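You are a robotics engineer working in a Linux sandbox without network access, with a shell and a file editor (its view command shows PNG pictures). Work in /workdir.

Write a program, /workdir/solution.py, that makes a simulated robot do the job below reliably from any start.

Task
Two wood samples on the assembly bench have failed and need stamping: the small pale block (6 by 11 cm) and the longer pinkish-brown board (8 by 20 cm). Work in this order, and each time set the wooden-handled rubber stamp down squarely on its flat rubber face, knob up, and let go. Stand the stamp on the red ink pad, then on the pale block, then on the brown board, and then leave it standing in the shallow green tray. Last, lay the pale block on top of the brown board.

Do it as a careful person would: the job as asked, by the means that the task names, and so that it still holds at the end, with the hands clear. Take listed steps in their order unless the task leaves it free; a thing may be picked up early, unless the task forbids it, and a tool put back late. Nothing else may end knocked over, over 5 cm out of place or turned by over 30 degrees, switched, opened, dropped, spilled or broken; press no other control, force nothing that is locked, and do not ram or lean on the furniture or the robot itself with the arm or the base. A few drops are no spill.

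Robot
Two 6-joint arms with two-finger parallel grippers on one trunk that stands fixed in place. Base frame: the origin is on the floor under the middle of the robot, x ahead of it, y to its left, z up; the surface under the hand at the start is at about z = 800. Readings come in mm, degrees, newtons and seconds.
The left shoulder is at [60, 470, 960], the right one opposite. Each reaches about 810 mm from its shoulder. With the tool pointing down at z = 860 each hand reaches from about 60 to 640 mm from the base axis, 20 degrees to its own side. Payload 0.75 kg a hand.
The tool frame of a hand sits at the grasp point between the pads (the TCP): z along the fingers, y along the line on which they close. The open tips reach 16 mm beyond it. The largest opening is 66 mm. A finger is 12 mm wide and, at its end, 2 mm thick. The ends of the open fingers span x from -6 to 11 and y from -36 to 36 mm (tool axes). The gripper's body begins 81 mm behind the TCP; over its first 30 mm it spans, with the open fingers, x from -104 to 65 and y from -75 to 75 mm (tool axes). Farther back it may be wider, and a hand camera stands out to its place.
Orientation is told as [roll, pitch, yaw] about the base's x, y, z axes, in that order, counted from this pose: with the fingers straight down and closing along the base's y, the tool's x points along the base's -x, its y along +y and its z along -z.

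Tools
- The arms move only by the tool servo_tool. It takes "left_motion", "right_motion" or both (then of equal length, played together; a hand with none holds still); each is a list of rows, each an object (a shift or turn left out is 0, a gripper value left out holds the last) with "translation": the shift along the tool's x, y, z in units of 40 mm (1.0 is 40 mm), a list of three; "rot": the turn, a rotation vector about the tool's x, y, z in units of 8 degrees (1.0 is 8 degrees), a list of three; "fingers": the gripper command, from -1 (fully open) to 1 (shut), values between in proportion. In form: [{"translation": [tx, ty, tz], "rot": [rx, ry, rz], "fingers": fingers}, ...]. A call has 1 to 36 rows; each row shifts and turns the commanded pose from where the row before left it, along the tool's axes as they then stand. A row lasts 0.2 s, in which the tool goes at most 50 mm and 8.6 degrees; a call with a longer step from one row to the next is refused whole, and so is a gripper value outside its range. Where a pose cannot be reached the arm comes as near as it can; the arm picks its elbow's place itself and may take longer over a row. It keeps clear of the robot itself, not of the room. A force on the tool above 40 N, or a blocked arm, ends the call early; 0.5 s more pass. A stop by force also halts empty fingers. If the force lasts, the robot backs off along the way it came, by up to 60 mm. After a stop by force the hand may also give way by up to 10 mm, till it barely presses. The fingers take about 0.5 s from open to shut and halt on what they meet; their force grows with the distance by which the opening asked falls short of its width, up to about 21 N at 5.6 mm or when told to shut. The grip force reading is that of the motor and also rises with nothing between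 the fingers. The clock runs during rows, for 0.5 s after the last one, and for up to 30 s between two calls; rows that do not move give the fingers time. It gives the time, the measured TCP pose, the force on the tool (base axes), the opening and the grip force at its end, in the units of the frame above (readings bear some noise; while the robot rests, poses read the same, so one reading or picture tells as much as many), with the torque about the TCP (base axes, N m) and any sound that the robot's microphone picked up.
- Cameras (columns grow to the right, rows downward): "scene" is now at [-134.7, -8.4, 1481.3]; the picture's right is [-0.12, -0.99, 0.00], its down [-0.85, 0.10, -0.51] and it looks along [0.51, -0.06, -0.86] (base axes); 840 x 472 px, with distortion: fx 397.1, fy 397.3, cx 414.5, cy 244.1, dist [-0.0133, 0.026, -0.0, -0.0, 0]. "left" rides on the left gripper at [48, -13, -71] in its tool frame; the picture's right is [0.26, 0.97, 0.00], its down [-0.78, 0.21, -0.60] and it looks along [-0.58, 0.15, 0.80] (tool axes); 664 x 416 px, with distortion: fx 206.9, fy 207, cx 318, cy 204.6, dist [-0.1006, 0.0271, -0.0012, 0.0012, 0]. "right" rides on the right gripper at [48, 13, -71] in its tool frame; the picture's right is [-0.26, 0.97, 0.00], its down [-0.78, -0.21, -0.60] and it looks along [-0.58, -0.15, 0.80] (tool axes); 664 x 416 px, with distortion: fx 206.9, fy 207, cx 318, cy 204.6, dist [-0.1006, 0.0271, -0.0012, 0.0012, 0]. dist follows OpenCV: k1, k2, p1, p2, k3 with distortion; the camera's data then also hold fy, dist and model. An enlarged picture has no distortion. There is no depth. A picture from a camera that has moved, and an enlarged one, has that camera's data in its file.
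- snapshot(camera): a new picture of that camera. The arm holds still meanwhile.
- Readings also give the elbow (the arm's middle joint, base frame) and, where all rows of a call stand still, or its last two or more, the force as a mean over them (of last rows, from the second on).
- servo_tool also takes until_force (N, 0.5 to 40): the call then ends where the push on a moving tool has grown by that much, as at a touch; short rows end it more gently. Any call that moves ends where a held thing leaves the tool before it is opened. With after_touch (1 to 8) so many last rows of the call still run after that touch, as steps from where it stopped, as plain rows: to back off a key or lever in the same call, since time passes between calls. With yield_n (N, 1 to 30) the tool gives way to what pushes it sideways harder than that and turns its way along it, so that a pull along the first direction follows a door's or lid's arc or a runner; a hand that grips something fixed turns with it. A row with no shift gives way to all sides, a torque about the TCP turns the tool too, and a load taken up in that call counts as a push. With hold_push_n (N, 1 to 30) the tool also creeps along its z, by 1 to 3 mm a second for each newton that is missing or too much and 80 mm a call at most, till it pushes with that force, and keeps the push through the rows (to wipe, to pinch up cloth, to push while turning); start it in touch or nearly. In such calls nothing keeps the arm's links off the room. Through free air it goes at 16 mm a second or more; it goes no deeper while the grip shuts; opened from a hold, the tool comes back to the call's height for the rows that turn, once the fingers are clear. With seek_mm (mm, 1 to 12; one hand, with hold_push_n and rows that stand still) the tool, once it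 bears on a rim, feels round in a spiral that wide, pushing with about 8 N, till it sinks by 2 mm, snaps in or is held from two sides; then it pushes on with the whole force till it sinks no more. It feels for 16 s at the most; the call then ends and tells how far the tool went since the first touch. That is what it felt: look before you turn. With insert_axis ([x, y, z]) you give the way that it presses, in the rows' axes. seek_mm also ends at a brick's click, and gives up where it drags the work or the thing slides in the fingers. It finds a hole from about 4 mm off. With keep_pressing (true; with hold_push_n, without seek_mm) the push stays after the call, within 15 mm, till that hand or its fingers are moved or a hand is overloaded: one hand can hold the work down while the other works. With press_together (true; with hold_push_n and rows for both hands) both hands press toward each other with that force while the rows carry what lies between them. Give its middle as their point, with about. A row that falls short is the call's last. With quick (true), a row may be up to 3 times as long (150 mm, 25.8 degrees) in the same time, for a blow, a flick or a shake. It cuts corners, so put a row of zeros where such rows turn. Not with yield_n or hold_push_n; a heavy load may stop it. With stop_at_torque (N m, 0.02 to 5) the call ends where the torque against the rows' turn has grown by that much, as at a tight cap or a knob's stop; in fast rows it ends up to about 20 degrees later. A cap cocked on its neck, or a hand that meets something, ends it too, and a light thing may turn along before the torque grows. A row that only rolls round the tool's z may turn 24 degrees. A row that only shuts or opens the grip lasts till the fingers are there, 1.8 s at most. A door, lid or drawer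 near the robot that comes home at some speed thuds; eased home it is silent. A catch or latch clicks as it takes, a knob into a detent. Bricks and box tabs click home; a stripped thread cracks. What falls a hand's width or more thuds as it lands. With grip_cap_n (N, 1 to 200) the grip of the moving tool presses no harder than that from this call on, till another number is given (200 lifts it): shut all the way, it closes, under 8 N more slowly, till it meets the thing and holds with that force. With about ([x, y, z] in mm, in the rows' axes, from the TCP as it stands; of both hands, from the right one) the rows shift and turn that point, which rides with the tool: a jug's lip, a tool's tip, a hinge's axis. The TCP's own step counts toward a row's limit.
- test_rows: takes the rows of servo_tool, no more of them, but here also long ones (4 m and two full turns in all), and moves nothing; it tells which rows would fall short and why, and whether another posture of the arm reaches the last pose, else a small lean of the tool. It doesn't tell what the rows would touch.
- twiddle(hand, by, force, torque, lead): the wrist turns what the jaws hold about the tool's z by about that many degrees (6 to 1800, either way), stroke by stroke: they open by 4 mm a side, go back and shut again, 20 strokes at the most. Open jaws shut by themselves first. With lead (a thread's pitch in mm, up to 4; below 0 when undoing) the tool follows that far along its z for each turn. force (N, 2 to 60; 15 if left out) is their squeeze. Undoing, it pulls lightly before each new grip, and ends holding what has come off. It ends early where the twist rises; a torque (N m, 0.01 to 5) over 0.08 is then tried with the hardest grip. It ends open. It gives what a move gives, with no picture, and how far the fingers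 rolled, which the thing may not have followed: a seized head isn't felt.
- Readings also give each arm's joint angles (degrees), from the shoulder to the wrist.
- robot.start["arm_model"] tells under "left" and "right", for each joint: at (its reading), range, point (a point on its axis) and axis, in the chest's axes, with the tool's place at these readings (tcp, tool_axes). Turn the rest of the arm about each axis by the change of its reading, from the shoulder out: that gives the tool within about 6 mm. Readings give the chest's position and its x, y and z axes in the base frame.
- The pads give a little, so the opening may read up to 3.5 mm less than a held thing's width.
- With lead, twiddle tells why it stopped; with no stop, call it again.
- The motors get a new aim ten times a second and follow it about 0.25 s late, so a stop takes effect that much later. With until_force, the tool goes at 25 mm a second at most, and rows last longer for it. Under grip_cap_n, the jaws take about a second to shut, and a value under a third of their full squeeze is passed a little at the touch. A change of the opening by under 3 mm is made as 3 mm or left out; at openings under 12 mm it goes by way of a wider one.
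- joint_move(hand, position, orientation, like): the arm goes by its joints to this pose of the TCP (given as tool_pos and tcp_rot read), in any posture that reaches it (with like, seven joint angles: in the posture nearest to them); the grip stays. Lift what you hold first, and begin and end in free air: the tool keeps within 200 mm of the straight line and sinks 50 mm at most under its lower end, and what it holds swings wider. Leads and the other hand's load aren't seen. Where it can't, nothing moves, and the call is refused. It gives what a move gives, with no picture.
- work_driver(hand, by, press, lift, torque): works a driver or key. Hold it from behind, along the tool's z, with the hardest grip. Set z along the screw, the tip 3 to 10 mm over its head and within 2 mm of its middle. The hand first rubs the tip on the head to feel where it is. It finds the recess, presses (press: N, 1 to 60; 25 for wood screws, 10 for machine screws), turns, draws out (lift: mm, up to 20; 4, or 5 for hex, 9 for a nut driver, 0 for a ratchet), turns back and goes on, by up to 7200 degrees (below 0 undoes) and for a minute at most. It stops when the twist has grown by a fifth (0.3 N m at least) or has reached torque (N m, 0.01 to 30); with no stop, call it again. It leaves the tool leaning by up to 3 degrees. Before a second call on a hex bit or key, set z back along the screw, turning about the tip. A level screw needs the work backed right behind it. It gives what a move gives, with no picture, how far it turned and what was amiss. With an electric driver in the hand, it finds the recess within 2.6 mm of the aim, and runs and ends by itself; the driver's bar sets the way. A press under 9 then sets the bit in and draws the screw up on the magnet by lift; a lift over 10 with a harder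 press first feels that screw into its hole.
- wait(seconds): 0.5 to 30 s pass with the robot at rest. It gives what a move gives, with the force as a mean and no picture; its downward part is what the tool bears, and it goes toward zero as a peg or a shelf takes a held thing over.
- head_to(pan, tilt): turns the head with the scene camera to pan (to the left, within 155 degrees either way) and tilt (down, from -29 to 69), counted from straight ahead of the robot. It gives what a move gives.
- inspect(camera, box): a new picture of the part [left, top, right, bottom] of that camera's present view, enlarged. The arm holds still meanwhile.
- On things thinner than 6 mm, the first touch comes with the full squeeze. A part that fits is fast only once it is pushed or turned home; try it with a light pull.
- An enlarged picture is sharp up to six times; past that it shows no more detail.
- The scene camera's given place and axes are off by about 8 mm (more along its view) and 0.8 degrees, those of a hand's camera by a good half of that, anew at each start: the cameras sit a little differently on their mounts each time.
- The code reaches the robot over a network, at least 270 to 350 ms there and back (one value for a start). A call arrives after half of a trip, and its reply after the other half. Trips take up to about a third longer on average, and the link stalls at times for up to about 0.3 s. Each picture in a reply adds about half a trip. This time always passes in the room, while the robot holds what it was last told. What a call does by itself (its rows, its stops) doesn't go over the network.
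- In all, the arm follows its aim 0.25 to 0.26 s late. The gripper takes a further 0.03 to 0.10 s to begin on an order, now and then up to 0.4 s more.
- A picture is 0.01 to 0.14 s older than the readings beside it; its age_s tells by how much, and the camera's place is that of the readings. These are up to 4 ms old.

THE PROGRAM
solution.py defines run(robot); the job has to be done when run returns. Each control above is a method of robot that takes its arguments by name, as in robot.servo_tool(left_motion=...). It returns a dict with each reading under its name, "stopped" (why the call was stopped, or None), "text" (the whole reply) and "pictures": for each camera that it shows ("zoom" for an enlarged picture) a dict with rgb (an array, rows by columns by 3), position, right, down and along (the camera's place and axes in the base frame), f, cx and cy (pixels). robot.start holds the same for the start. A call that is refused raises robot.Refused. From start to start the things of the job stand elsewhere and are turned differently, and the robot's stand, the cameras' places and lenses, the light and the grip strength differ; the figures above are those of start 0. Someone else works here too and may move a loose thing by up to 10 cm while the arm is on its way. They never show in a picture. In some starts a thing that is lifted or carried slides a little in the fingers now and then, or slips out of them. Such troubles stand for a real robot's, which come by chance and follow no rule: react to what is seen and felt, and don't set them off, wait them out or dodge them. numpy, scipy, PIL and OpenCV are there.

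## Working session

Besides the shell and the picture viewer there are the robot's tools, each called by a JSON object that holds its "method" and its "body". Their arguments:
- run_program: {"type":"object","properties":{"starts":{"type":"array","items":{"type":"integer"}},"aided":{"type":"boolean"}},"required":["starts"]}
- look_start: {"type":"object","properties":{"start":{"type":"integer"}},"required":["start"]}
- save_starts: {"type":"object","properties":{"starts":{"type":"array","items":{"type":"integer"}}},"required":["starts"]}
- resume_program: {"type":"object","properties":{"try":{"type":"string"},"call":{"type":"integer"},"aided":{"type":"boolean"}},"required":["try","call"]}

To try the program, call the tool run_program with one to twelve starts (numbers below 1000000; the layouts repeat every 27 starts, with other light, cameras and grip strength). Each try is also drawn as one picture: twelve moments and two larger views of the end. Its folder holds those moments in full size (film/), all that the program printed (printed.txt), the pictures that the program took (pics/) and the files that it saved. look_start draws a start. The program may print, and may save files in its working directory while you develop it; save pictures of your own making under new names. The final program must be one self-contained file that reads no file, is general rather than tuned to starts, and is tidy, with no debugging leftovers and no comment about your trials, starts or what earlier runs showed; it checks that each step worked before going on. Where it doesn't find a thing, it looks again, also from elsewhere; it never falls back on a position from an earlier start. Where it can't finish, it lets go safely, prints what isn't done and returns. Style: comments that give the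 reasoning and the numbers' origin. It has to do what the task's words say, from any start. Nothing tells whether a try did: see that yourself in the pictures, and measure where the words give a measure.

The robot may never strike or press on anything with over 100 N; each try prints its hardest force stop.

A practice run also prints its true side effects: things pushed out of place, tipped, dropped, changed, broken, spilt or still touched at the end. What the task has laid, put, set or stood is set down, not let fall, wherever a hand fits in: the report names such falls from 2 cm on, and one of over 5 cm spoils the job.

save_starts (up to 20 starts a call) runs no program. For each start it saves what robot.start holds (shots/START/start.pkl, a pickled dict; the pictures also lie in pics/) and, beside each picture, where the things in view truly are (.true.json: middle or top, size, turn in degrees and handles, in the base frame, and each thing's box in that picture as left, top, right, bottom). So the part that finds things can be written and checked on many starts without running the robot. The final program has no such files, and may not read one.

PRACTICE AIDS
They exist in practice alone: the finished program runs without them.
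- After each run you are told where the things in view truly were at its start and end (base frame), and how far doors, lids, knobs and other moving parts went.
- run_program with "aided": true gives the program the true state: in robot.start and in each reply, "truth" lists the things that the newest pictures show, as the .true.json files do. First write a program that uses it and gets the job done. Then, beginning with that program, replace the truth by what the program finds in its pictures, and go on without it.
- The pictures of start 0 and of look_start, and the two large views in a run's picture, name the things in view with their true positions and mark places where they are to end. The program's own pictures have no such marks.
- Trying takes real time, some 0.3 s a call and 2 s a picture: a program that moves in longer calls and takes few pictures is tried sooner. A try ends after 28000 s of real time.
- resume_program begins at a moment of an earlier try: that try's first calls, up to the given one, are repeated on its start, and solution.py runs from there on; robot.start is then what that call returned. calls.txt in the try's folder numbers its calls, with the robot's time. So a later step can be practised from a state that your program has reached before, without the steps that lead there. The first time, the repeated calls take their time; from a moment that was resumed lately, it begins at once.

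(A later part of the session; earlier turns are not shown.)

```bash
cd /workdir && ls && ls runs | tail -20 && wc -l src/* && cat build.sh && cat src/a_* src/b_* src/c_*
```

```text
__pycache__
build.sh
dev
ed.py
mont.py
pics
runs
shots
solution.py
src
start0
tab.py
tab2.py
005_start1
005_start12
005_start19
005_start22
005_start8
006_start7
007_start16
007_start7
008_start16
008_start7
009_start6
010_start6
011_start100
011_start101
011_start102
011_start103
011_start104
011_start105
011_start106
011_start107
   81 src/a_geometry.py
  102 src/b_shapes.py
  127 src/c_views.py
  115 src/d_bench.py
  104 src/e_search.py
   66 src/f_kinematics.py
  167 src/g_hand.py
  131 src/h_planning.py
  147 src/i_bench.py
  339 src/j_job.py
 1379 total
#!/bin/bash
# build.sh dev|final
cd /workdir
if [ "$1" = final ]; then cat src/*.py | grep -v '# DEV$' > solution.py; else cat src/*.py dev/devtail.py > solution.py; fi
python3 -m py_compile solution.py && wc -l solution.py
import itertools
from collections import namedtuple
from contextlib import suppress
from functools import cached_property

import cv2
import numpy as np
from scipy.optimize import least_squares
from scipy.spatial.transform import Rotation

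# ---------------------------------------------------------------------------
# Poses: 4 x 4 matrices or stacks of them, in mm and degrees
# ---------------------------------------------------------------------------

BENCH_Z = 800.0
UP = np.array([0.0, 0.0, 1.0])
DOWN = np.diag([-1.0, 1.0, -1.0])  # the tool's axes at roll = pitch = yaw = 0


def pose(position=(0, 0, 0), axes=np.eye(3)):
    matrix = np.zeros(np.shape(position)[:-1] + (4, 4))
    matrix[..., :3, :3], matrix[..., :3, 3], matrix[..., 3, 3] = axes, position, 1
    return matrix


def turn(vector):
    return Rotation.from_rotvec(vector, degrees=True).as_matrix()


def turn_vector(axes):
    return Rotation.from_matrix(axes).as_rotvec(degrees=True)


def upright(x, y, z, yaw):
    return pose((x, y, z), turn((0, 0, yaw)))


def inverse(matrix):
    return np.linalg.inv(matrix)


def apply(matrix, points):
    return np.asarray(points) @ matrix[:3, :3].T + matrix[:3, 3]


def nudged(matrix, step):
    """The pose shifted by step[:3] and turned about its own origin by step[3:], in base axes."""
    step = np.append(step, np.zeros(6 - len(step)))
    return pose(matrix[..., :3, 3] + step[:3], turn(step[3:]) @ matrix[..., :3, :3])


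def step_between(start, end):
    """The step that `nudged` needs to get from start to end."""
    return np.append(end[:3, 3] - start[:3, 3], turn_vector(end[:3, :3] @ start[:3, :3].T))


def line(start, end, millimetres, degrees):
    """Evenly spaced poses after the start and up to the end, no farther apart than told."""
    step = step_between(start, end)
    count = int(max(norm(step[:3]) / millimetres, norm(step[3:]) / degrees)) + 1
    return [nudged(start, step * k / count) for k in range(1, count + 1)]


def yaw_of(matrix):
    return np.degrees(np.arctan2(matrix[1, 0], matrix[0, 0]))


def levelled(matrix):
    return upright(*matrix[:3, 3], yaw_of(matrix))


def tilt_of(matrix):
    return np.degrees(np.arccos(np.clip(matrix[2, 2], -1, 1)))


def norm(vectors):
    return np.linalg.norm(vectors, axis=-1)


def unit(vectors):
    return vectors / (norm(vectors)[..., None] + 1e-9)

# ---------------------------------------------------------------------------
# Shapes: unions of convex parts, with the origin in the middle of the underside
# ---------------------------------------------------------------------------

def rectangle(length, width, z):
    return np.array([(i * length / 2, j * width / 2, z) for i in (-1, 1) for j in (-1, 1)])


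def slab(length, width, low, high, bevel):
    """Corners of a box with bevelled edges."""
    cut = 2 * bevel
    return np.vstack([rectangle(length - cut, width - cut, z) for z in (low, high)]
                     + [rectangle(length - a, width - b, z) for a, b in ((cut, 0), (0, cut))
                        for z in (low + bevel, high - bevel)])


def turned_part(profile):
    """Corners of a part turned on a lathe; the profile lists (height, radius)."""
    angles = np.radians(np.arange(0, 360, 15))
    return np.array([(r * np.cos(a), r * np.sin(a), z) for z, r in profile for a in angles])


def grid(length, width, z, count=5):
    return np.array([(x * length, y * width, z) for x in np.linspace(-0.5, 0.5, count)
                     for y in np.linspace(-0.5, 0.5, count)])


class Shape:
    def __init__(self, name, parts, face, size, tint, swatch=None):
        self.name, self.parts = name, parts
        self.face = face  # a flat face whose rim shows as well as the outline
        self.size = np.array(size)  # length and width of its standing room or its foot, and its height
        self.tint = np.array(tint)  # least and most of log(red / green), log(green / blue), less the bench's
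        self.swatch = grid(0.7 * size[0], 0.7 * size[1], size[2]) if swatch is None else swatch
        self.corners = np.vstack(parts)
        self.boxes = [(part.min(0), part.max(0)) for part in parts]  # what a hand must keep out of

    def __str__(self):
        return self.name


# The sizes are the task's where it gives them; the rest, and the tints, are measured from pictures.
STAMP = Shape("stamp",
              [turned_part([(34.5, 7.2), (56, 15.8), (62, 16), (67, 15.1), (71.2, 12.5), (78, 0.1)]),
               turned_part([(15.5, 8.7), (34.5, 7.2)]),
               np.vstack([slab(62, 30, 1.5, 15.5, 1.5), rectangle(59, 27, 0)])],
              None, (62, 30, 78), ((0.03, 0.05), (0.6, 0.9)), np.outer(np.linspace(14, 40, 9), UP))
PAD = Shape("ink pad", [slab(108.5, 70, 0, 16.8, 1)], rectangle(99, 62, 14), (96, 58, 14),
            ((0.25, -0.6), (2.5, 0.5)))
BLOCK = Shape("pale block", [slab(110, 60, 0, 18, 1)], rectangle(109, 59, 17.5), (110, 60, 18),
              ((-0.12, -0.1), (0.15, 0.28)))
BOARD = Shape("brown board", [slab(200, 80, 0, 30, 1)], rectangle(199, 79, 29.5), (200, 80, 30),
              ((0.0, -0.06), (0.35, 0.28)))
TRAY = Shape("green tray", [np.vstack([slab(178, 116.5, 22, 31, 1.5), rectangle(168, 107.5, 0)])],
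             rectangle(160, 102, 28.5), (154, 94, 4), ((-1.5, -0.2), (-0.15, 0.8)))
TRAY.swatch = grid(90, 40, 12)
TRAY.boxes = [((-89, -58, 0), (-79, 58, 31)), ((79, -58, 0), (89, 58, 31)),
              ((-89, -58, 0), (89, -49, 31)), ((-89, 49, 0), (89, 58, 31))]
SHAPES = (TRAY, PAD, BOARD, BLOCK, STAMP)  # each can stand only on those before it


def bodies(things):
    """The convex parts of all things of a {shape: pose} dictionary, in the base frame."""
    return [apply(place, part) for shape, place in things.items() for part in shape.parts]


def flatten(points, eye, towards):
    """The points as a pinhole camera at the eye, aimed at `towards`, would picture them."""
    along = unit(towards - eye)
    across = unit(np.cross(along, (0.6, 0.8, 0.01)))
    local = (points - eye) @ np.array([across, np.cross(along, across), along]).T
    return np.float32(1000 * local[:, :2] / np.maximum(local[:, 2:], 1e-3))


def rim(corners, eye, count):
    """Evenly spread points on the outline of a convex part, and the outline's direction there."""
    flat = flatten(corners, eye, eye + unit(corners - eye).mean(0))
    order = cv2.convexHull(flat, returnPoints=False).ravel()
    order = np.append(order, order[0])
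    walked = np.append(0, np.cumsum(norm(np.diff(unit(corners[order] - eye), axis=0))))
    stations = (np.arange(count) + 0.5) / count * walked[-1]
    points = np.stack([np.interp(stations, walked, corners[order, k]) for k in range(3)], -1)
    return points, unit(np.diff(corners[order], axis=0))[np.searchsorted(walked, stations) - 1]


def outline(shape, eye, count):
    """Points and directions of the edges that show from the eye, all in the shape's frame."""
    middle = shape.corners.mean(0)
    hulls = [cv2.convexHull(flatten(part, eye, middle)) for part in shape.parts]
    lengths = np.array([cv2.arcLength(hull, True) for hull in hulls])
    found = []
    for index, part in enumerate(shape.parts):
        points, directions = rim(part, eye, max(4, int(count * lengths[index] / lengths.sum())))
        free = np.array([all(cv2.pointPolygonTest(hull, tuple(map(float, spot)), True) < -2
                             for other, hull in enumerate(hulls) if other != index)
                         for spot in flatten(points, eye, middle)])
        found.append((points[free], directions[free]))
    if shape.face is not None:
        found.append(rim(shape.face, eye, count // 2))
    return [np.vstack(column) for column in zip(*found)]


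# ---------------------------------------------------------------------------
# Pictures, and fitting shapes to their edges
# ---------------------------------------------------------------------------

def blur(image, sigma):
    return cv2.GaussianBlur(image, (0, 0), sigma)


def sample(image, pixels):
    """The image's values at any array of pixels; 0 outside."""
    count, channels = pixels.size // 2, image.shape[2:]
    table = np.resize(np.float32(pixels), (count // 256 + 1, 256, 2))  # remap wants a table
    values = cv2.remap(image, table, None, cv2.INTER_LINEAR)
    return values.reshape(-1, *channels)[:count].reshape(pixels.shape[:-1] + channels)


class View:
    """A picture with its lens, the camera's pose and a mask of the pixels that are of use."""

    def __init__(self, picture):
        self.rgb = np.ascontiguousarray(picture["rgb"])
        axes = np.array([picture["right"], picture["down"], picture["along"]]).T
        self.pose = pose(picture["position"], Rotation.from_matrix(axes).as_matrix())
        self.focal = np.array([picture["f"], picture.get("fy", picture["f"])])
        self.centre = np.array([picture["cx"], picture["cy"]])
        self.distortion = picture.get("dist", np.zeros(5))
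        self.clear = np.zeros(self.rgb.shape[:2], np.uint8)
        self.clear[4:-4, 4:-4] = 1
        # Wood on wood differs more in hue than in lightness, so hue counts double.
        self.lab = cv2.cvtColor(np.float32(self.rgb) / 255, cv2.COLOR_RGB2Lab) * np.float32([1, 2, 2])

    @property
    def eye(self):
        return self.pose[:3, 3]

    def project(self, points):
        """Pixels of points in the base frame; what lies behind the camera lands far outside."""
        local = (points - self.eye) @ self.pose[:3, :3]
        depth = np.maximum(local[..., 2], 0.2 * np.hypot(local[..., 0], local[..., 1]) + 1e-6)
        x, y = local[..., 0] / depth, local[..., 1] / depth
        if np.any(self.distortion):
            k1, k2, p1, p2, k3 = self.distortion
            r2 = np.minimum(x * x + y * y, 9)
            gain = 1 + r2 * (k1 + r2 * (k2 + r2 * k3))
            x, y = (x * gain + 2 * p1 * x * y + p2 * (r2 + 2 * x * x),
                    y * gain + 2 * p2 * x * y + p1 * (r2 + 2 * y * y))
        return np.stack([x, y], -1) * self.focal + self.centre

    def without(self, parts, margin=4):
        """The mask of useful pixels, less what these convex parts cover."""
        mask = self.clear.copy()
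        for part in parts:
            polygon = [np.int32(self.project(rim(part, self.eye, 120)[0]))]
            cv2.fillPoly(mask, polygon, 0)
            cv2.polylines(mask, polygon, True, 0, 2 * margin)
        return mask

    def normals(self, points, directions):
        tangent = unit(self.project(points + 0.1 * directions) - self.project(points))
        return tangent[:, ::-1] * (1, -1)

    def runs_across(self, pixels, normals):
        """Whether the edges at these pixels are within 30 degrees of square to the normals."""
        def change(way, beside):
            return norm(sum(sample(self.lab, pixels + 1.5 * way + k * beside)
                            - sample(self.lab, pixels - 1.5 * way + k * beside) for k in (-1, 0, 1)))

        tangents = normals[:, ::-1] * (1, -1)
        return change(tangents, normals) < np.tan(np.radians(30)) * change(normals, tangents)

    def edges_near(self, pixels, normals, reach):
        """Offset along each normal of the strongest edge within reach, and its strength."""
        offsets = np.arange(-reach - 3, reach + 3.25, 0.5)
        line = pixels[:, None] + offsets[:, None] * normals[:, None]
        tangents = (normals[:, ::-1] * (1, -1))[:, None]
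        profile = sum(sample(self.lab, line + k * tangents) for k in (-2, -1, 0, 1, 2)) / 5
        profile = cv2.GaussianBlur(profile, (9, 1), 1.5)
        slope = norm(profile[:, 2:] - profile[:, :-2])[:, 4:-4]
        offsets = offsets[5:-5]
        inner = slope[:, 1:-1]
        peaks = inner * (inner >= slope[:, :-2]) * (inner >= slope[:, 2:])
        # Of two like edges the nearer is meant; the root keeps a bold stray one from winning.
        best = np.argmax(np.sqrt(peaks) * np.exp(-0.5 * (offsets[1:-1] / reach) ** 2), axis=1)
        rows = np.arange(len(pixels))
        before, peak, after = slope[rows, best], slope[rows, best + 1], slope[rows, best + 2]
        fraction = 0.5 * (before - after) / np.minimum(before - 2 * peak + after, -1e-6)
        return offsets[best + 1] + 0.5 * np.clip(fraction, -1, 1), peaks[rows, best]


# support: share of the visible outline that lies on an edge; seen: share that is in view.
Fit = namedtuple("Fit", "pose support seen")
EDGE_STRENGTH = 1.5  # Lab units a pixel: above the cameras' grain and most of the wood's figure


def fit_edges(view, edges, guess, spread, reaches, mask=None):
    """Moves a pose till the edges, given by edges(eye), lie on those of the picture.

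    spread is how far each of the six components may plausibly differ from the guess;
    reaches are the pixel distances within which edges are sought, round after round.
    """
    mask = view.clear if mask is None else mask
    stiffness = np.diag(1 / np.square(np.maximum(spread, 1e-3)))
    current = guess
    for reach in reaches:
        points, directions = edges(apply(inverse(current), view.eye))
        pixels = view.project(apply(current, points))
        shown = sample(mask, pixels) > 0
        if shown.sum() < 12:
            return Fit(guess, 0.0, 0.0)
        points, pixels = points[shown], pixels[shown]
        normals = view.normals(apply(current, points), directions[shown] @ current[:3, :3].T)
        offsets, strengths = view.edges_near(pixels, normals, reach)
        slopes = np.stack([np.sum((view.project(apply(nudged(current, 0.01 * axis), points)) - pixels)
                                  * normals, -1) / 0.01 for axis in np.eye(6)], -1)
        strayed, step = step_between(guess, current), np.zeros(6)
        for width in np.geomspace(reach, max(0.7, reach / 4), 6):
            misses = offsets - slopes @ step
            # Neighbouring points share their errors, so about 40 of them count as independent.
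            weights = (np.minimum(strengths / (2 * EDGE_STRENGTH), 1) / (1 + (misses / width) ** 2) ** 2
                       * 40 / len(shown) / max(0.5, reach / 4) ** 2)
            step = np.linalg.solve((slopes.T * weights) @ slopes + stiffness,
                                   (slopes.T * weights) @ offsets - stiffness @ strayed)
        current = nudged(current, step)
    agrees = ((np.abs(offsets - slopes @ step) < 1.5) & (strengths > EDGE_STRENGTH)
              & view.runs_across(pixels + offsets[:, None] * normals, normals))
    return Fit(current, agrees.mean(), shown.mean())
```

```bash
cd /workdir && cat src/d_* src/e_* src/f_*
```

```text
# ---------------------------------------------------------------------------
# The bench's grain as a map: it tells where a camera truly is
# ---------------------------------------------------------------------------

MAP_CORNER = np.array([130, -620])  # the map has a pixel a millimetre, rows along x
MAP_SIZE = np.array([700, 1300])


def bench_points(low, high, step=1):
    x, y = np.meshgrid(*[np.arange(a, b, step, dtype=np.float32) for a, b in zip(low, high)], indexing="ij")
    return np.stack([x, y, np.full_like(x, BENCH_Z)], -1)


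def on_bench(eye, rays):
    return (eye + rays * (BENCH_Z - eye[2]) / rays[:, 2:])[:, :2]


def log_colour(rgb):
    """Logs of brightness, red over green and green over blue: light and cast only add to these."""
    red, green, blue = np.moveaxis(np.log(np.float32(rgb) + 8), -1, 0)
    return np.stack([green, red - green, green - blue], -1)


def grain_of(view, mask, low, high):
    """The fine figure of the bare bench from above, and where there is any."""
    pixels = view.project(bench_points(low, high))
    colour = log_colour(sample(view.rgb, pixels))
    bare = sample(np.float32(mask), pixels) > 0.99
    if not bare.any():
        return np.float32(bare), bare
    # What is far darker or of another hue is clutter, which stands above the plane.
    lit = bare & (colour[..., 0] > np.percentile(colour[bare][::7, 0], 90) - 0.8)
    usual = np.median(colour[lit][::7], axis=0)
    bare = lit & (np.abs(blur(colour, 1.5) - usual)[..., 1:].max(-1) < 0.17)
    bare = cv2.erode(np.uint8(bare), np.ones((5, 5), np.uint8)) > 0
    fine, broad = (blur(colour[..., 0] * bare, sigma) / (blur(np.float32(bare), sigma) + 1e-4) for sigma in (1.2, 6))
    # Clipping at about 3 % contrast lets the faint grain count as much as the bold stains.
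    return np.tanh((fine - broad) / 0.03) * bare, bare


class BenchMap:
    def __init__(self, view, mask):
        self.grain, self.bare = grain_of(view, mask, MAP_CORNER, MAP_CORNER + MAP_SIZE)

    def match(self, view, mask, radius, half):
        """Finds patches of the view in the map.

        Returns the rays to them in the camera's axes, their places in the map and, for each,
        a 2 x 2 weight: a patch of straight grain fixes its place only across the grain.
        """
        span = 3 * (view.eye[2] - BENCH_Z)  # farther off, the bench is seen too flat
        low = np.int32(np.maximum(view.eye[:2] - span, MAP_CORNER))
        high = np.int32(np.minimum(view.eye[:2] + span, MAP_CORNER + MAP_SIZE))
        grain, bare = grain_of(view, mask, low, high)
        filled = cv2.blur(np.float32(bare), (2 * half + 1,) * 2, borderType=cv2.BORDER_CONSTANT)
        filled[:half] = filled[-half:] = filled[:, :half] = filled[:, -half:] = 0
        cells = np.argwhere(filled[::8, ::8] > 0.6) * 8
        distance = norm(cells + low - view.eye[:2])
        cells, distance = cells[distance < span], distance[distance < span]
        if len(cells) > 300:  # favour near patches, which the picture shows best
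            chance = np.hypot(distance, span / 3) ** -3
            cells = cells[np.random.default_rng(0).choice(len(cells), 300, False, chance / chance.sum())]
        margin = half + radius
        padded = np.pad(self.grain, margin)
        seen, mapped, weights = [], [], []
        for i, j in cells:
            a, b = (i, j) + low - MAP_CORNER
            score = cv2.matchTemplate(padded[a:a + 2 * margin + 1, b:b + 2 * margin + 1],
                                      grain[i - half:i + half + 1, j - half:j + half + 1], cv2.TM_CCORR_NORMED)
            _, peak, _, (column, row) = cv2.minMaxLoc(score)
            if peak < 0.4 or not (0 < row < 2 * radius and 0 < column < 2 * radius):
                continue
            s = score[row - 1:row + 2, column - 1:column + 2]
            mixed = (s[0, 2] + s[2, 0] - s[0, 0] - s[2, 2]) / 4
            sharpness = np.array([[2 * peak - s[0, 1] - s[2, 1], mixed], [mixed, 2 * peak - s[1, 0] - s[1, 2]]])
            if np.linalg.det(sharpness) < 1e-5:
                continue
            fraction = np.linalg.solve(sharpness, [(s[2, 1] - s[0, 1]) / 2, (s[1, 2] - s[1, 0]) / 2])
            seen.append((*(low + (i, j)), BENCH_Z))
            mapped.append((*(low + (i + row - radius, j + column - radius) + fraction), BENCH_Z))
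            weights.append(np.linalg.cholesky(sharpness / (1.05 - peak)).T * 3)
        rays = (np.reshape(seen, (-1, 3)) - view.eye) @ view.pose[:3, :3]
        return rays, np.reshape(mapped, (-1, 3)), np.reshape(weights, (-1, 2, 2))

    def locate(self, view, mask):
        """Corrects the view's pose to agree with the map; False, and no change, if it can't."""
        guess = view.pose
        for radius, half in ((45, 20), (10, 16), (4, 14)):
            rays, mapped, weights = self.match(view, mask, radius, half)
            if len(rays) < 12:
                break
            if radius == 45:
                # The wide search brings many false matches: keep those that agree within 0.7 degrees.
                found, _, _, agreeing = cv2.solvePnPRansac(
                    mapped, rays[:, :2] / rays[:, 2:], np.eye(3), None, iterationsCount=500,
                    reprojectionError=0.012, flags=cv2.SOLVEPNP_AP3P)
                if not found:
                    break
                rays, mapped, weights = (column[agreeing.ravel()] for column in (rays, mapped, weights))

            def misses(step):
                camera = nudged(guess, step)
                gap = on_bench(camera[:3, 3], rays @ camera[:3, :3].T) - mapped[:, :2]
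                return np.append(np.einsum("nij,nj->ni", weights, gap), step / (15, 15, 15, 4, 4, 4))

            best = least_squares(misses, step_between(guess, view.pose), loss="cauchy", f_scale=radius / 4)
            view.pose = nudged(guess, best.x)
        else:
            agreeing = norm(best.fun[:-6].reshape(-1, 2)) < 1.5
            if agreeing.sum() >= 20 and agreeing.mean() > 0.4:
                return True
        view.pose = guess
        return False



# ---------------------------------------------------------------------------
# Searching a picture for a shape
# ---------------------------------------------------------------------------

WORK_AREA = np.array([(190, -520), (760, 560)])  # all of the bench that the hands can reach
DIRECTIONS = 12


class Finder:
    """Finds and judges shapes in the part of a view that a mask leaves."""

    def __init__(self, view, mask):
        self.view, self.mask = view, mask

    @cached_property
    def tints(self):
        """The picture's colours relative to the bench's, which rids them of light and cast."""
        colours = log_colour(blur(self.view.rgb, 1.5))
        pixels = self.view.project(bench_points(*WORK_AREA, 5))
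        bench = sample(colours, pixels)[sample(self.view.clear, pixels) > 0]
        return colours[..., 1:] - np.median(bench[bench[:, 0] > np.percentile(bench[:, 0], 90) - 0.6, 1:], axis=0)

    def has_tint(self, shape, points):
        """Whether each point has about the shape's colour or is hidden."""
        pixels = self.view.project(points)
        tints = sample(self.tints, pixels)
        return np.all((shape.tint[0] < tints) & (tints < shape.tint[1]), -1) | (sample(self.mask, pixels) == 0)

    def fit(self, shape, guess, spread, slack):
        """Fits a shape whose outline lies within about slack mm of the guess."""
        pixels = slack * self.view.focal[0] / norm(guess[:3, 3] - self.view.eye)
        reaches = np.round(np.geomspace(max(pixels, 3), 3, 5))
        found = fit_edges(self.view, lambda eye: outline(shape, eye, 200), guess, spread, reaches, self.mask)
        coloured = self.has_tint(shape, apply(found.pose, shape.swatch)).mean()
        return found._replace(support=found.support * min(1, 0.4 + coloured))

    def refine(self, shape, guess, spread, slack):
        """A fit, tried again from 4 mm off to each side: a thing's twin edges can trap it."""
        best = self.fit(shape, guess, spread, slack)
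        if best.support > 0.9:
            return best
        hops = (self.fit(shape, best.pose @ pose(hop), spread, 3)
                for hop in ((4, 0, 0), (-4, 0, 0), (0, 4, 0), (0, -4, 0)))
        return max([best, *hops], key=merit)

    def edge_maps(self, scale):
        """For each of several directions, how near a pixel is to an edge across it (0 to 1)."""
        small = blur(cv2.resize(self.view.lab, None, fx=scale, fy=scale, interpolation=cv2.INTER_AREA), 0.8)
        dx, dy = (cv2.Sobel(small, cv2.CV_32F, *order, scale=1 / 8) for order in ((1, 0), (0, 1)))
        angles = np.arange(DIRECTIONS) * np.pi / DIRECTIONS
        slopes = np.float32([norm(dx * np.cos(angle) + dy * np.sin(angle)) for angle in angles])
        across = np.clip((slopes - 1.5 * np.roll(slopes, DIRECTIONS // 2, 0)) / (2 * EDGE_STRENGTH), 0, 1)
        maps = np.array([cv2.dilate(layer, np.ones((5, 5), np.uint8)) for layer in across])
        # What can't be seen speaks neither for a place nor against it.
        maps[:, cv2.resize(self.mask, small.shape[1::-1], interpolation=cv2.INTER_NEAREST) == 0] = 0.3
        return np.pad(maps, ((0, 0), (1, 1), (1, 1)), constant_values=0.3)

    def search(self, shape, spots, rest, spread):
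        """The best fit of a shape that rests at one of these spots, turned any way about the vertical.

        rest is its pose relative to the spot, before that turn.
        """
        view = self.view
        middles = spots + apply(rest, shape.swatch).mean(0)
        spots = spots[self.has_tint(shape, middles) & (sample(view.clear, view.project(middles)) > 0)]
        if not len(spots):
            return Fit(rest, 0.0, 0.0)
        distance = np.median(norm(spots - view.eye))
        scale = min(1.0, distance / view.focal[0] / 1.3)  # 1.3 mm a pixel: edges count within 3 mm
        maps = self.edge_maps(scale)
        last = np.array(maps.shape[:0:-1]) - 1
        # Upright, every shape looks the same after half a turn. A step moves its ends by 5 mm.
        extent = norm(apply(rest, shape.corners)[:, :2]).max()
        yaws = np.arange(0, 180 if tilt_of(rest) < 1 else 360, np.degrees(5 / extent))
        # Spots close together show the same edges, so they share one outline.
        _, groups = np.unique(np.floor(spots[:, :2] / (0.25 * distance)), axis=0, return_inverse=True)
        trials = []
        for group, yaw in itertools.product(range(groups.max() + 1), yaws):
            members = spots[groups == group]
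            middle = members.mean(0)
            placed = upright(*middle, yaw) @ rest
            points, directions = outline(shape, apply(inverse(placed), view.eye), 40)
            points = apply(placed, points)
            normals = view.normals(points, directions @ placed[:3, :3].T)
            layers = np.int32(np.round(np.arctan2(*normals.T[::-1]) * DIRECTIONS / np.pi)) % DIRECTIONS
            pixels = view.project(points + (members - middle)[:, None])
            columns, rows = np.moveaxis(np.int32(np.clip((pixels + 0.5) * scale + 1, 0, last)), -1, 0)
            scores = maps[layers, rows, columns].mean(1)
            trials.append((scores.max(), upright(*members[scores.argmax()], yaw) @ rest))
        picked = []
        for _, trial in sorted(trials, key=lambda pair: -pair[0]):
            steps = [step_between(other, trial) for other in picked]
            if all(norm(step[:3]) > 8 or norm(step[3:]) > 15 for step in steps):
                picked.append(trial)
            if len(picked) == 12:
                break
        best = max((self.fit(shape, trial, spread, 4) for trial in picked), key=merit)
        return self.refine(shape, best.pose, spread, 2)


def merit(fit):
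    return fit.support * np.sqrt(fit.seen)


# ---------------------------------------------------------------------------
# The arm's joints
# ---------------------------------------------------------------------------

def swing(axis, start, end):
    """The angle about the axis that turns the start vectors toward the end vectors."""
    return np.degrees(np.arctan2(np.cross(start, end) @ axis,
                                 np.sum(start * end, -1) - (start @ axis) * (end @ axis)))


class Arm:
    """Tool poses from joint angles and back, for stacks of either.

    The first two axes meet in the shoulder and the last three in the wrist, so the wrist's
    place gives the first three angles and the tool's axes give the rest.
    """

    def __init__(self, start, side):
        model = start["arm_model"][side]
        moving = [k for k, (low, high) in enumerate(model["range"]) if high > low]
        chest = pose(start["chest position"], np.transpose(start["chest axes"]))
        self.home, self.limits = (np.array(model[key])[moving] for key in ("at", "range"))
        self.points = apply(chest, np.array(model["point"])[moving])
        self.axes = unit(np.array(model["axis"])[moving] @ chest[:3, :3].T)
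        self.tool = chest @ pose(model["tcp"], Rotation.from_matrix(np.transpose(model["tool_axes"])).as_matrix())
        self.shoulder, self.elbow, self.wrist = self.points[[1, 2, 4]]

    def turns(self, joint, angles):
        return turn(np.outer(angles, self.axes[joint]))

    def tools(self, angles):
        chain = np.eye(4)
        for joint, point in enumerate(self.points):
            axes = self.turns(joint, angles[:, joint] - self.home[joint])
            chain = chain @ pose(point - axes @ point, axes)
        return chain @ self.tool

    def stretch(self, tools):
        """The vectors from the shoulder to the wrist."""
        return (tools @ inverse(self.tool) @ np.append(self.wrist, 1))[..., :3] - self.shoulder

    def angles(self, tools):
        """The posture with the elbow up and the wrist bent forward, in which the arms start."""
        tools = np.reshape(tools, (-1, 4, 4))
        upper, fore = self.elbow - self.shoulder, self.wrist - self.elbow
        stretch = self.stretch(tools)

        def bend(length):
            cosine = (length ** 2 - upper @ upper - fore @ fore) / (2 * norm(upper) * norm(fore))
            return np.degrees(np.arccos(np.clip(cosine, -1, 1)))

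        def undo(joint, angles, vectors):
            return (vectors[:, None] @ self.turns(joint, angles))[:, 0]

        first = swing(self.axes[0], upper + fore, stretch)
        third = bend(norm(stretch)) - bend(norm(upper + fore))
        second = swing(self.axes[1], upper + self.turns(2, third) @ fore, undo(0, first, stretch))
        along, across = tools[:, :3, 2], tools[:, :3, 0]
        for joint, angles in enumerate((first, second, third)):
            along, across = undo(joint, angles, along), undo(joint, angles, across)
        fourth = swing(self.axes[3], self.tool[:3, 2], along)
        fifth = swing(self.axes[4], self.tool[:3, 2], undo(3, fourth, along))
        sixth = swing(self.axes[5], self.tool[:3, 0], undo(4, fifth, undo(3, fourth, across)))
        return (np.stack([first, second, third, fourth, fifth, sixth], -1) + self.home + 180) % 360 - 180
```

```bash
cd /workdir && cat src/g_* src/h_*
```

```text
# ---------------------------------------------------------------------------
# A hand: moving it accurately in spite of soft joints, and looking through its camera
# ---------------------------------------------------------------------------

class Trouble(Exception):
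    """A step didn't go as planned; it is begun again from a fresh look."""


class Unseen(Trouble):
    """A thing doesn't show in a picture."""


# Measured: a joint trails its command by this many degrees, whichever way it last turned.
FRICTION = np.array([0.1, 1.0, 0.5, 0.25, 0.3, 0.12])
OPEN, SHUT, OPENING = -1.0, 1.0, 66.0

# One finger in tool axes, with y counted from its pad: the corners of its tip's outline as the
# hand's camera sees it, and a hull round all of it.
FINGERTIP = np.array([(14.1, 13.4, -12), (8.65, 0.3, 16.5), (-1.2, -0.1, 15.5), (-11, 2.6, -12)])
FINGER_HULL = np.array([(9, 0, 17), (-2, 0, 16), (25, 0, -35), (25, 30, -40), (22, 50, -55),
                        (-40, 0, -75), (-40, 80, -75), (20, 80, -75), (20, 0, -75)])


def both_fingers(points, width):
    return [(points + (0, width / 2, 0)) * (1, side, 1) for side in (-1, 1)]


def fingertip_edges(width):
    points, directions = [], []
    for corners in both_fingers(FINGERTIP, width):
        for start, end, count in zip(corners, corners[1:], (14, 8, 14)):
            points += [start + share * (end - start) for share in np.linspace(0.15, 0.85, count)]
            directions += [unit(end - start)] * count
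    return np.array(points), np.array(directions)


class Hand:
    def __init__(self, robot, side):
        self.robot, self.side = robot, side
        self.arm = Arm(robot.start, side)
        self.note(robot.start)
        self.aim = self.read  # the commanded pose, which rows are counted from
        self.heading = np.zeros(6)  # the way that each joint last turned
        self.sag = np.zeros(6)  # what else each joint lacks of its command
        self.error = np.zeros(6)  # the step from the pose as read to the true one
        self.given_mount = inverse(self.read) @ View(robot.start["pictures"][side]).pose
        self.mount = self.given_mount  # the camera in the tool's frame
        self.mount_found = False
        self.held, self.grip = None, None  # the thing in the fingers, and the tool's pose in its frame

    @property
    def pose(self):
        return nudged(self.read, self.error)

    def note(self, reply):
        axes = Rotation.from_euler("xyz", reply[f"{self.side}_tcp_rot"], degrees=True).as_matrix()
        self.read = pose(reply[f"{self.side}_tool_pos"], axes @ DOWN)
        self.width = reply[f"{self.side}_gripper_width"]

    def angles(self, tools):
        return self.arm.angles(nudged(np.asarray(tools), -self.error))

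    def send(self, rows):
        reply = self.robot.servo_tool(**{f"{self.side}_motion": rows})
        self.note(reply)
        if reply["stopped"]:
            self.aim, self.heading, self.sag = self.read, np.zeros(6), np.zeros(6)
            raise Trouble(f"the {self.side} arm stopped: {reply['stopped']}")

    def is_holding(self):
        # The knob is 32 mm wide, or less where it has slid, and the block 60; the pads give by 3.5.
        low, high = (15, 34) if self.held is STAMP else (55, 62)
        return self.held is not None and low < self.width < high

    def set_fingers(self, value):
        self.send([{"fingers": value}, {"fingers": value}])

    def follow(self, path):
        """Passes through true poses, one a row, leading each joint by its friction and sag."""
        for first in range(0, len(path), 12):  # the sag changes with the reach, so it is taken anew
            angles = self.angles([self.pose, *path[first:first + 12]])
            rounding = step_between(self.arm.tools(self.arm.angles(self.aim))[0], self.aim)
            commands, rows = [], []
            for before, after in zip(angles, angles[1:]):
                # Under 0.1 degrees, about a millimetre, isn't worth taking up all the slack for.
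                self.heading = np.clip(self.heading + (after - before) / 0.05, -1, 1)
                commands.append(after + self.sag + self.heading * FRICTION)
            for command in nudged(self.arm.tools(np.array(commands)), rounding):
                for aim in line(self.aim, command, 48, 8.2):  # a row takes 50 mm and 8.6 degrees
                    step, self.aim = inverse(self.aim) @ aim, aim
                    rows.append({"translation": (step[:3, 3] / 40).tolist(),
                                 "rot": (turn_vector(step[:3, :3]) / 8).tolist()})
            self.send(rows)
            self.sag = self.arm.angles(self.aim)[0] - self.arm.angles(self.read)[0] - self.heading * FRICTION
            log("   move", self.side, len(rows), "miss", step_between(self.pose, path[first:first + 12][-1]), "head", self.heading, "sag", self.sag)  # DEV

    def move(self, goal, pace=15):
        """Goes straight to a true pose, by `pace` mm a row."""
        self.follow(line(self.pose, goal, pace, pace / 4))

    def is_at(self, goal, tolerance):
        """Whether the hand is within the tolerance (mm along the tool's x, y, z) and 2 degrees."""
        miss = step_between(self.pose, goal)
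        return np.all(np.abs(miss[:3] @ goal[:3, :3]) < tolerance) and norm(miss[3:]) < 2

    def settle(self, goal, tolerance, pace=15):
        for _ in range(4):
            self.move(goal, pace)
            if self.is_at(goal, tolerance):
                return

    def travel(self, goal):
        """Goes to a distant pose in free air, turning the wrist the way round that its joints allow."""
        start, end = self.angles([self.pose, goal])
        count = int(max(norm(goal[:3, 3] - self.pose[:3, 3]) / 30, np.abs(end - start).max() / 6)) + 2
        path = nudged(self.arm.tools(np.linspace(start, end, count)), self.error)
        path[:, :3, 3] = np.linspace(self.pose[:3, 3], goal[:3, 3], count)
        self.follow(path[1:])

    def lower(self, goal, beyond):
        """Goes down to the goal, or up to `beyond` mm past it, till something holds the hand up.

        The force reading is mostly friction, so a touch is told by the hand's staying behind.
        Returns how far above the goal the hand ends.
        """
        behind, free_sag = 0, self.sag
        for _ in range(20):
            height = self.pose[2, 3] - goal[2, 3]
            step = min(height + beyond, max(3, height / 2))
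            # 4 mm behind is a push of 4 to 12 N. Short of the goal, a joint may just be sticking.
            if step < 1 or behind > (4 if height < 3 else 10):
                break
            self.move(nudged(goal, (height - step) * UP), 4)
            behind = max(0, behind + self.pose[2, 3] - goal[2, 3] - (height - step))
            log(f"   lower {self.pose[2, 3] - goal[2, 3]:.1f} behind {behind:.1f}")  # DEV
            if self.pose[2, 3] - goal[2, 3] < height - step / 2:
                behind, free_sag = 0, self.sag
        if behind > 2:  # take the push off, or the hand would spring when the fingers open
            self.sag, self.heading = free_sag, np.zeros(6)
            self.follow([self.pose])
            self.sag = free_sag
        return self.pose[2, 3] - goal[2, 3]

    def view(self, picture=None):
        """What the camera shows, from where it is believed to be, with the fingers masked."""
        view = View(picture or self.robot.snapshot(camera=self.side)["pictures"][self.side])
        read = view.pose @ inverse(self.given_mount)
        if picture is None:
            self.read = read
        tool = nudged(read, self.error)
        view.pose = tool @ self.mount
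        view.clear = view.without([apply(tool, hull) for hull in both_fingers(FINGER_HULL, self.width)])
        return view

    def find_mount(self):
        """Corrects the camera's place on the hand, by where the fingertips show in its picture."""
        view = View(self.robot.snapshot(camera=self.side)["pictures"][self.side])
        view.pose = self.given_mount
        edges = fingertip_edges(self.width)
        spread = np.array([4, 4, 5, 0.3, 0.3, 0.3])  # as far as a hand's camera is said to be off
        best = max((fit_edges(view, lambda eye: edges, pose((x, y, 0)), spread, (10, 6, 4, 3, 3))
                    for x, y in itertools.product((-5, 0, 5), repeat=2)), key=lambda fit: fit.support)
        log("mount", self.side, step_between(np.eye(4), best.pose), round(best.support, 2))  # DEV
        if best.support > 0.7:
            self.mount, self.mount_found = inverse(best.pose) @ self.given_mount, True


# ---------------------------------------------------------------------------
# Planning a transfer: which hand, how it holds the thing and how it sets it down
# ---------------------------------------------------------------------------

CARRY_Z = BENCH_Z + 46  # underside of a carried thing: 15 mm over the board and the tray's rim
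BACK_OFF = 60  # from here the fingers are clear of the knob and the camera sees all round it

# Points on the open hand in tool axes: the body as the robot's data give it, with the camera.
BODY = np.vstack([grid(169, 150, -81, 6) + (-19.5, 0, 0), grid(169, 150, -111, 3) + (-19.5, 0, 0),
                  [(66, y, -56) for y in (-35, 0, 35)]])
FINGERS = np.vstack(both_fingers(np.array([(-6, 3, 16), (11, 3, 16), (-12, 13, -12), (14, 13, -12),
                                           (-25, 42, -45), (25, 42, -45)]), OPENING))


def leaning(azimuth, lean):
    """Tool axes with the fingers leaning forward toward the azimuth, and closing level."""
    return turn((0, 0, azimuth)) @ turn((0, -lean, 0)) @ DOWN


def grips_for(shape):
    """Poses of the tool in the thing's frame, and what each costs."""
    grips = []
    if shape is STAMP:
        # The knob is round and widest 59 mm up, so the pads' middle can meet it from any side.
        # A lean adds reach, and 25 degrees give the camera its best view of the foot.
        for azimuth, lean in itertools.product(range(0, 360, 15), (-60, -50, 5, 15, 25, 35, 43, 50, 56, 62)):
            grips.append((pose((0, 0, 59), leaning(azimuth, lean)) @ pose((-3, 0, -4)), ((lean - 25) / 25) ** 2))
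    else:
        # The block fits between the fingers only across its width; their tips stay 3 mm over its underside.
        for azimuth, lean, along in itertools.product((0, 180), range(-30, 50, 10), (-25, -12, 0, 12, 25)):
            grip = pose((along, 0, 0), leaning(azimuth, lean)) @ pose((-3, 0, -9))
            grips.append((nudged(grip, (3 - apply(grip, FINGERS)[:, 2].min()) * UP),
                          ((lean - 10) / 20) ** 2 + (along / 15) ** 2))
    return [np.array(column) for column in zip(*grips)]


def room_left(shape, target, place):
    """How far inside the target's standing room the thing's foot is, at a place in the target's frame."""
    foot = apply(place, rectangle(*shape.size[:2], 0))
    return np.min(target.size[:2] / 2 - np.abs(foot[:, :2]))


def places_on(shape, target, where):
    """Poses in which the thing stands well within the target, and what each costs."""
    places = []
    for along, yaw in itertools.product((-30, -10, 0, 10, 30), range(0, 360, 6)):
        place = upright(along, 0, target.size[2], yaw)
        askew = abs((yaw + 90) % 180 - 90)
        if room_left(shape, target, place) > 4.5 and askew in (0, 6, 12, 18, 30, 48, 66, 90):
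            places.append((where @ place, np.sqrt(askew / 6) + askew / 30 + abs(along) / 10))
    return [np.array(column) for column in zip(*places)]


def distance_to(things, tools, points):
    """For each tool pose, how near these points of the hand come to any of the things."""
    nearest = np.full(len(tools), 100.0)
    for shape, place in things.items():
        local = inverse(place) @ tools
        local = points @ local[:, :3, :3].transpose(0, 2, 1) + local[:, None, :3, 3]
        for low, high in shape.boxes:
            nearest = np.minimum(nearest, norm(local - np.clip(local, low, high)).min(1))
    return nearest


def penalty(value, easy, limit):
    """0 on the easy side, rising to 6 at the limit, and infinite beyond."""
    share = np.maximum((value - easy) / (limit - easy), 0)
    return np.where(share > 1, np.inf, 6 * share ** 2)


def strain(hand, tools, others):
    """The cost of each of these tool poses, infinite where it can't be taken."""
    angles = hand.angles(tools)
    # The arm is straight at 606 mm; near that, friction reads as a force that stops it.
    cost = penalty(norm(hand.arm.stretch(nudged(tools, -hand.error))), 515, 588)
    cost += penalty(angles[:, 4], 40, 12)  # a straight wrist must spin to follow a small turn
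    cost += penalty(np.abs(angles[:, 3]), 0, 150) + (angles[:, 5] / 150) ** 2
    cost += penalty(np.minimum(angles - hand.arm.limits[:, 0], hand.arm.limits[:, 1] - angles).min(1), 20, 5)
    able = np.isfinite(cost)
    lowest = (tools[able, 2, :3] @ BODY.T).min(1) + tools[able, 2, 3] - BENCH_Z
    cost[able] += penalty(lowest, 45, 18)  # the pad's lid and a pencil lie about as high as 17 mm
    cost[able] += penalty(distance_to(others, tools[able], BODY), 25, 6)
    cost[able] += penalty(distance_to(others, tools[able], FINGERS), 8, 1) / 2
    return cost


def carried(shape, grip, tool):
    """The tool's pose, raised or lowered till the thing in it is at carrying height."""
    return nudged(tool, (CARRY_Z - apply(tool @ inverse(grip), shape.corners)[:, 2].min()) * UP)


def route(hand, shape, grip, start, end, others):
    """Tool poses that carry the thing from over the start to over the end, or None.

    The way is straight, or bowed as little as it takes to pass the standing stamp.
    """
    start, end = carried(shape, grip, start), carried(shape, grip, end)
    straight = [start] + line(start, end, 15, 4)
    sideways = unit(np.cross(UP, end[:3, 3] - start[:3, 3]))
    underside = apply(inverse(grip), grid(*shape.size[:2], 0))
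    for bow in (0, 40, -40, 80, -80, 130, -130):
        path = np.array([carried(shape, grip, nudged(tool, bow * np.sin(angle) * sideways))
                         for tool, angle in zip(straight, np.linspace(0, np.pi, len(straight)))])
        if (np.isfinite(strain(hand, path, others)).all() and distance_to(others, path, underside).min() > 12
                and np.abs(np.diff(hand.angles(path), axis=0)).max() < 20):
            return path
    return None


Plan = namedtuple("Plan", "hand grip place cost")


def plan_transfer(hands, shape, where, grips, places, others):
    """The cheapest way to bring the thing from where it is to one of the places, or None."""
    (grips, grip_costs), (places, place_costs) = grips, places
    options = []
    for hand in hands:
        takes = where @ grips
        # Fingers that don't close level would meet the bench beside a thing that lies on it.
        costs = grip_costs + strain(hand, takes, others) + penalty(np.abs(takes[:, 2, 1]), 0.05, 0.25)
        able = np.flatnonzero(np.isfinite(costs))
        if len(able):
            puts = (places[:, None] @ grips[able]).reshape(-1, 4, 4)
            costs = strain(hand, puts, others).reshape(len(places), -1) + costs[able] + place_costs[:, None]
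            options += [Plan(hand, grips[able[j]], places[i], costs[i, j]) for i, j in np.argwhere(costs < np.inf)]
    for plan in sorted(options, key=lambda option: option.cost)[:40]:
        if route(plan.hand, shape, plan.grip, where @ plan.grip, plan.place @ plan.grip, others) is not None:
            return plan
    return None
```

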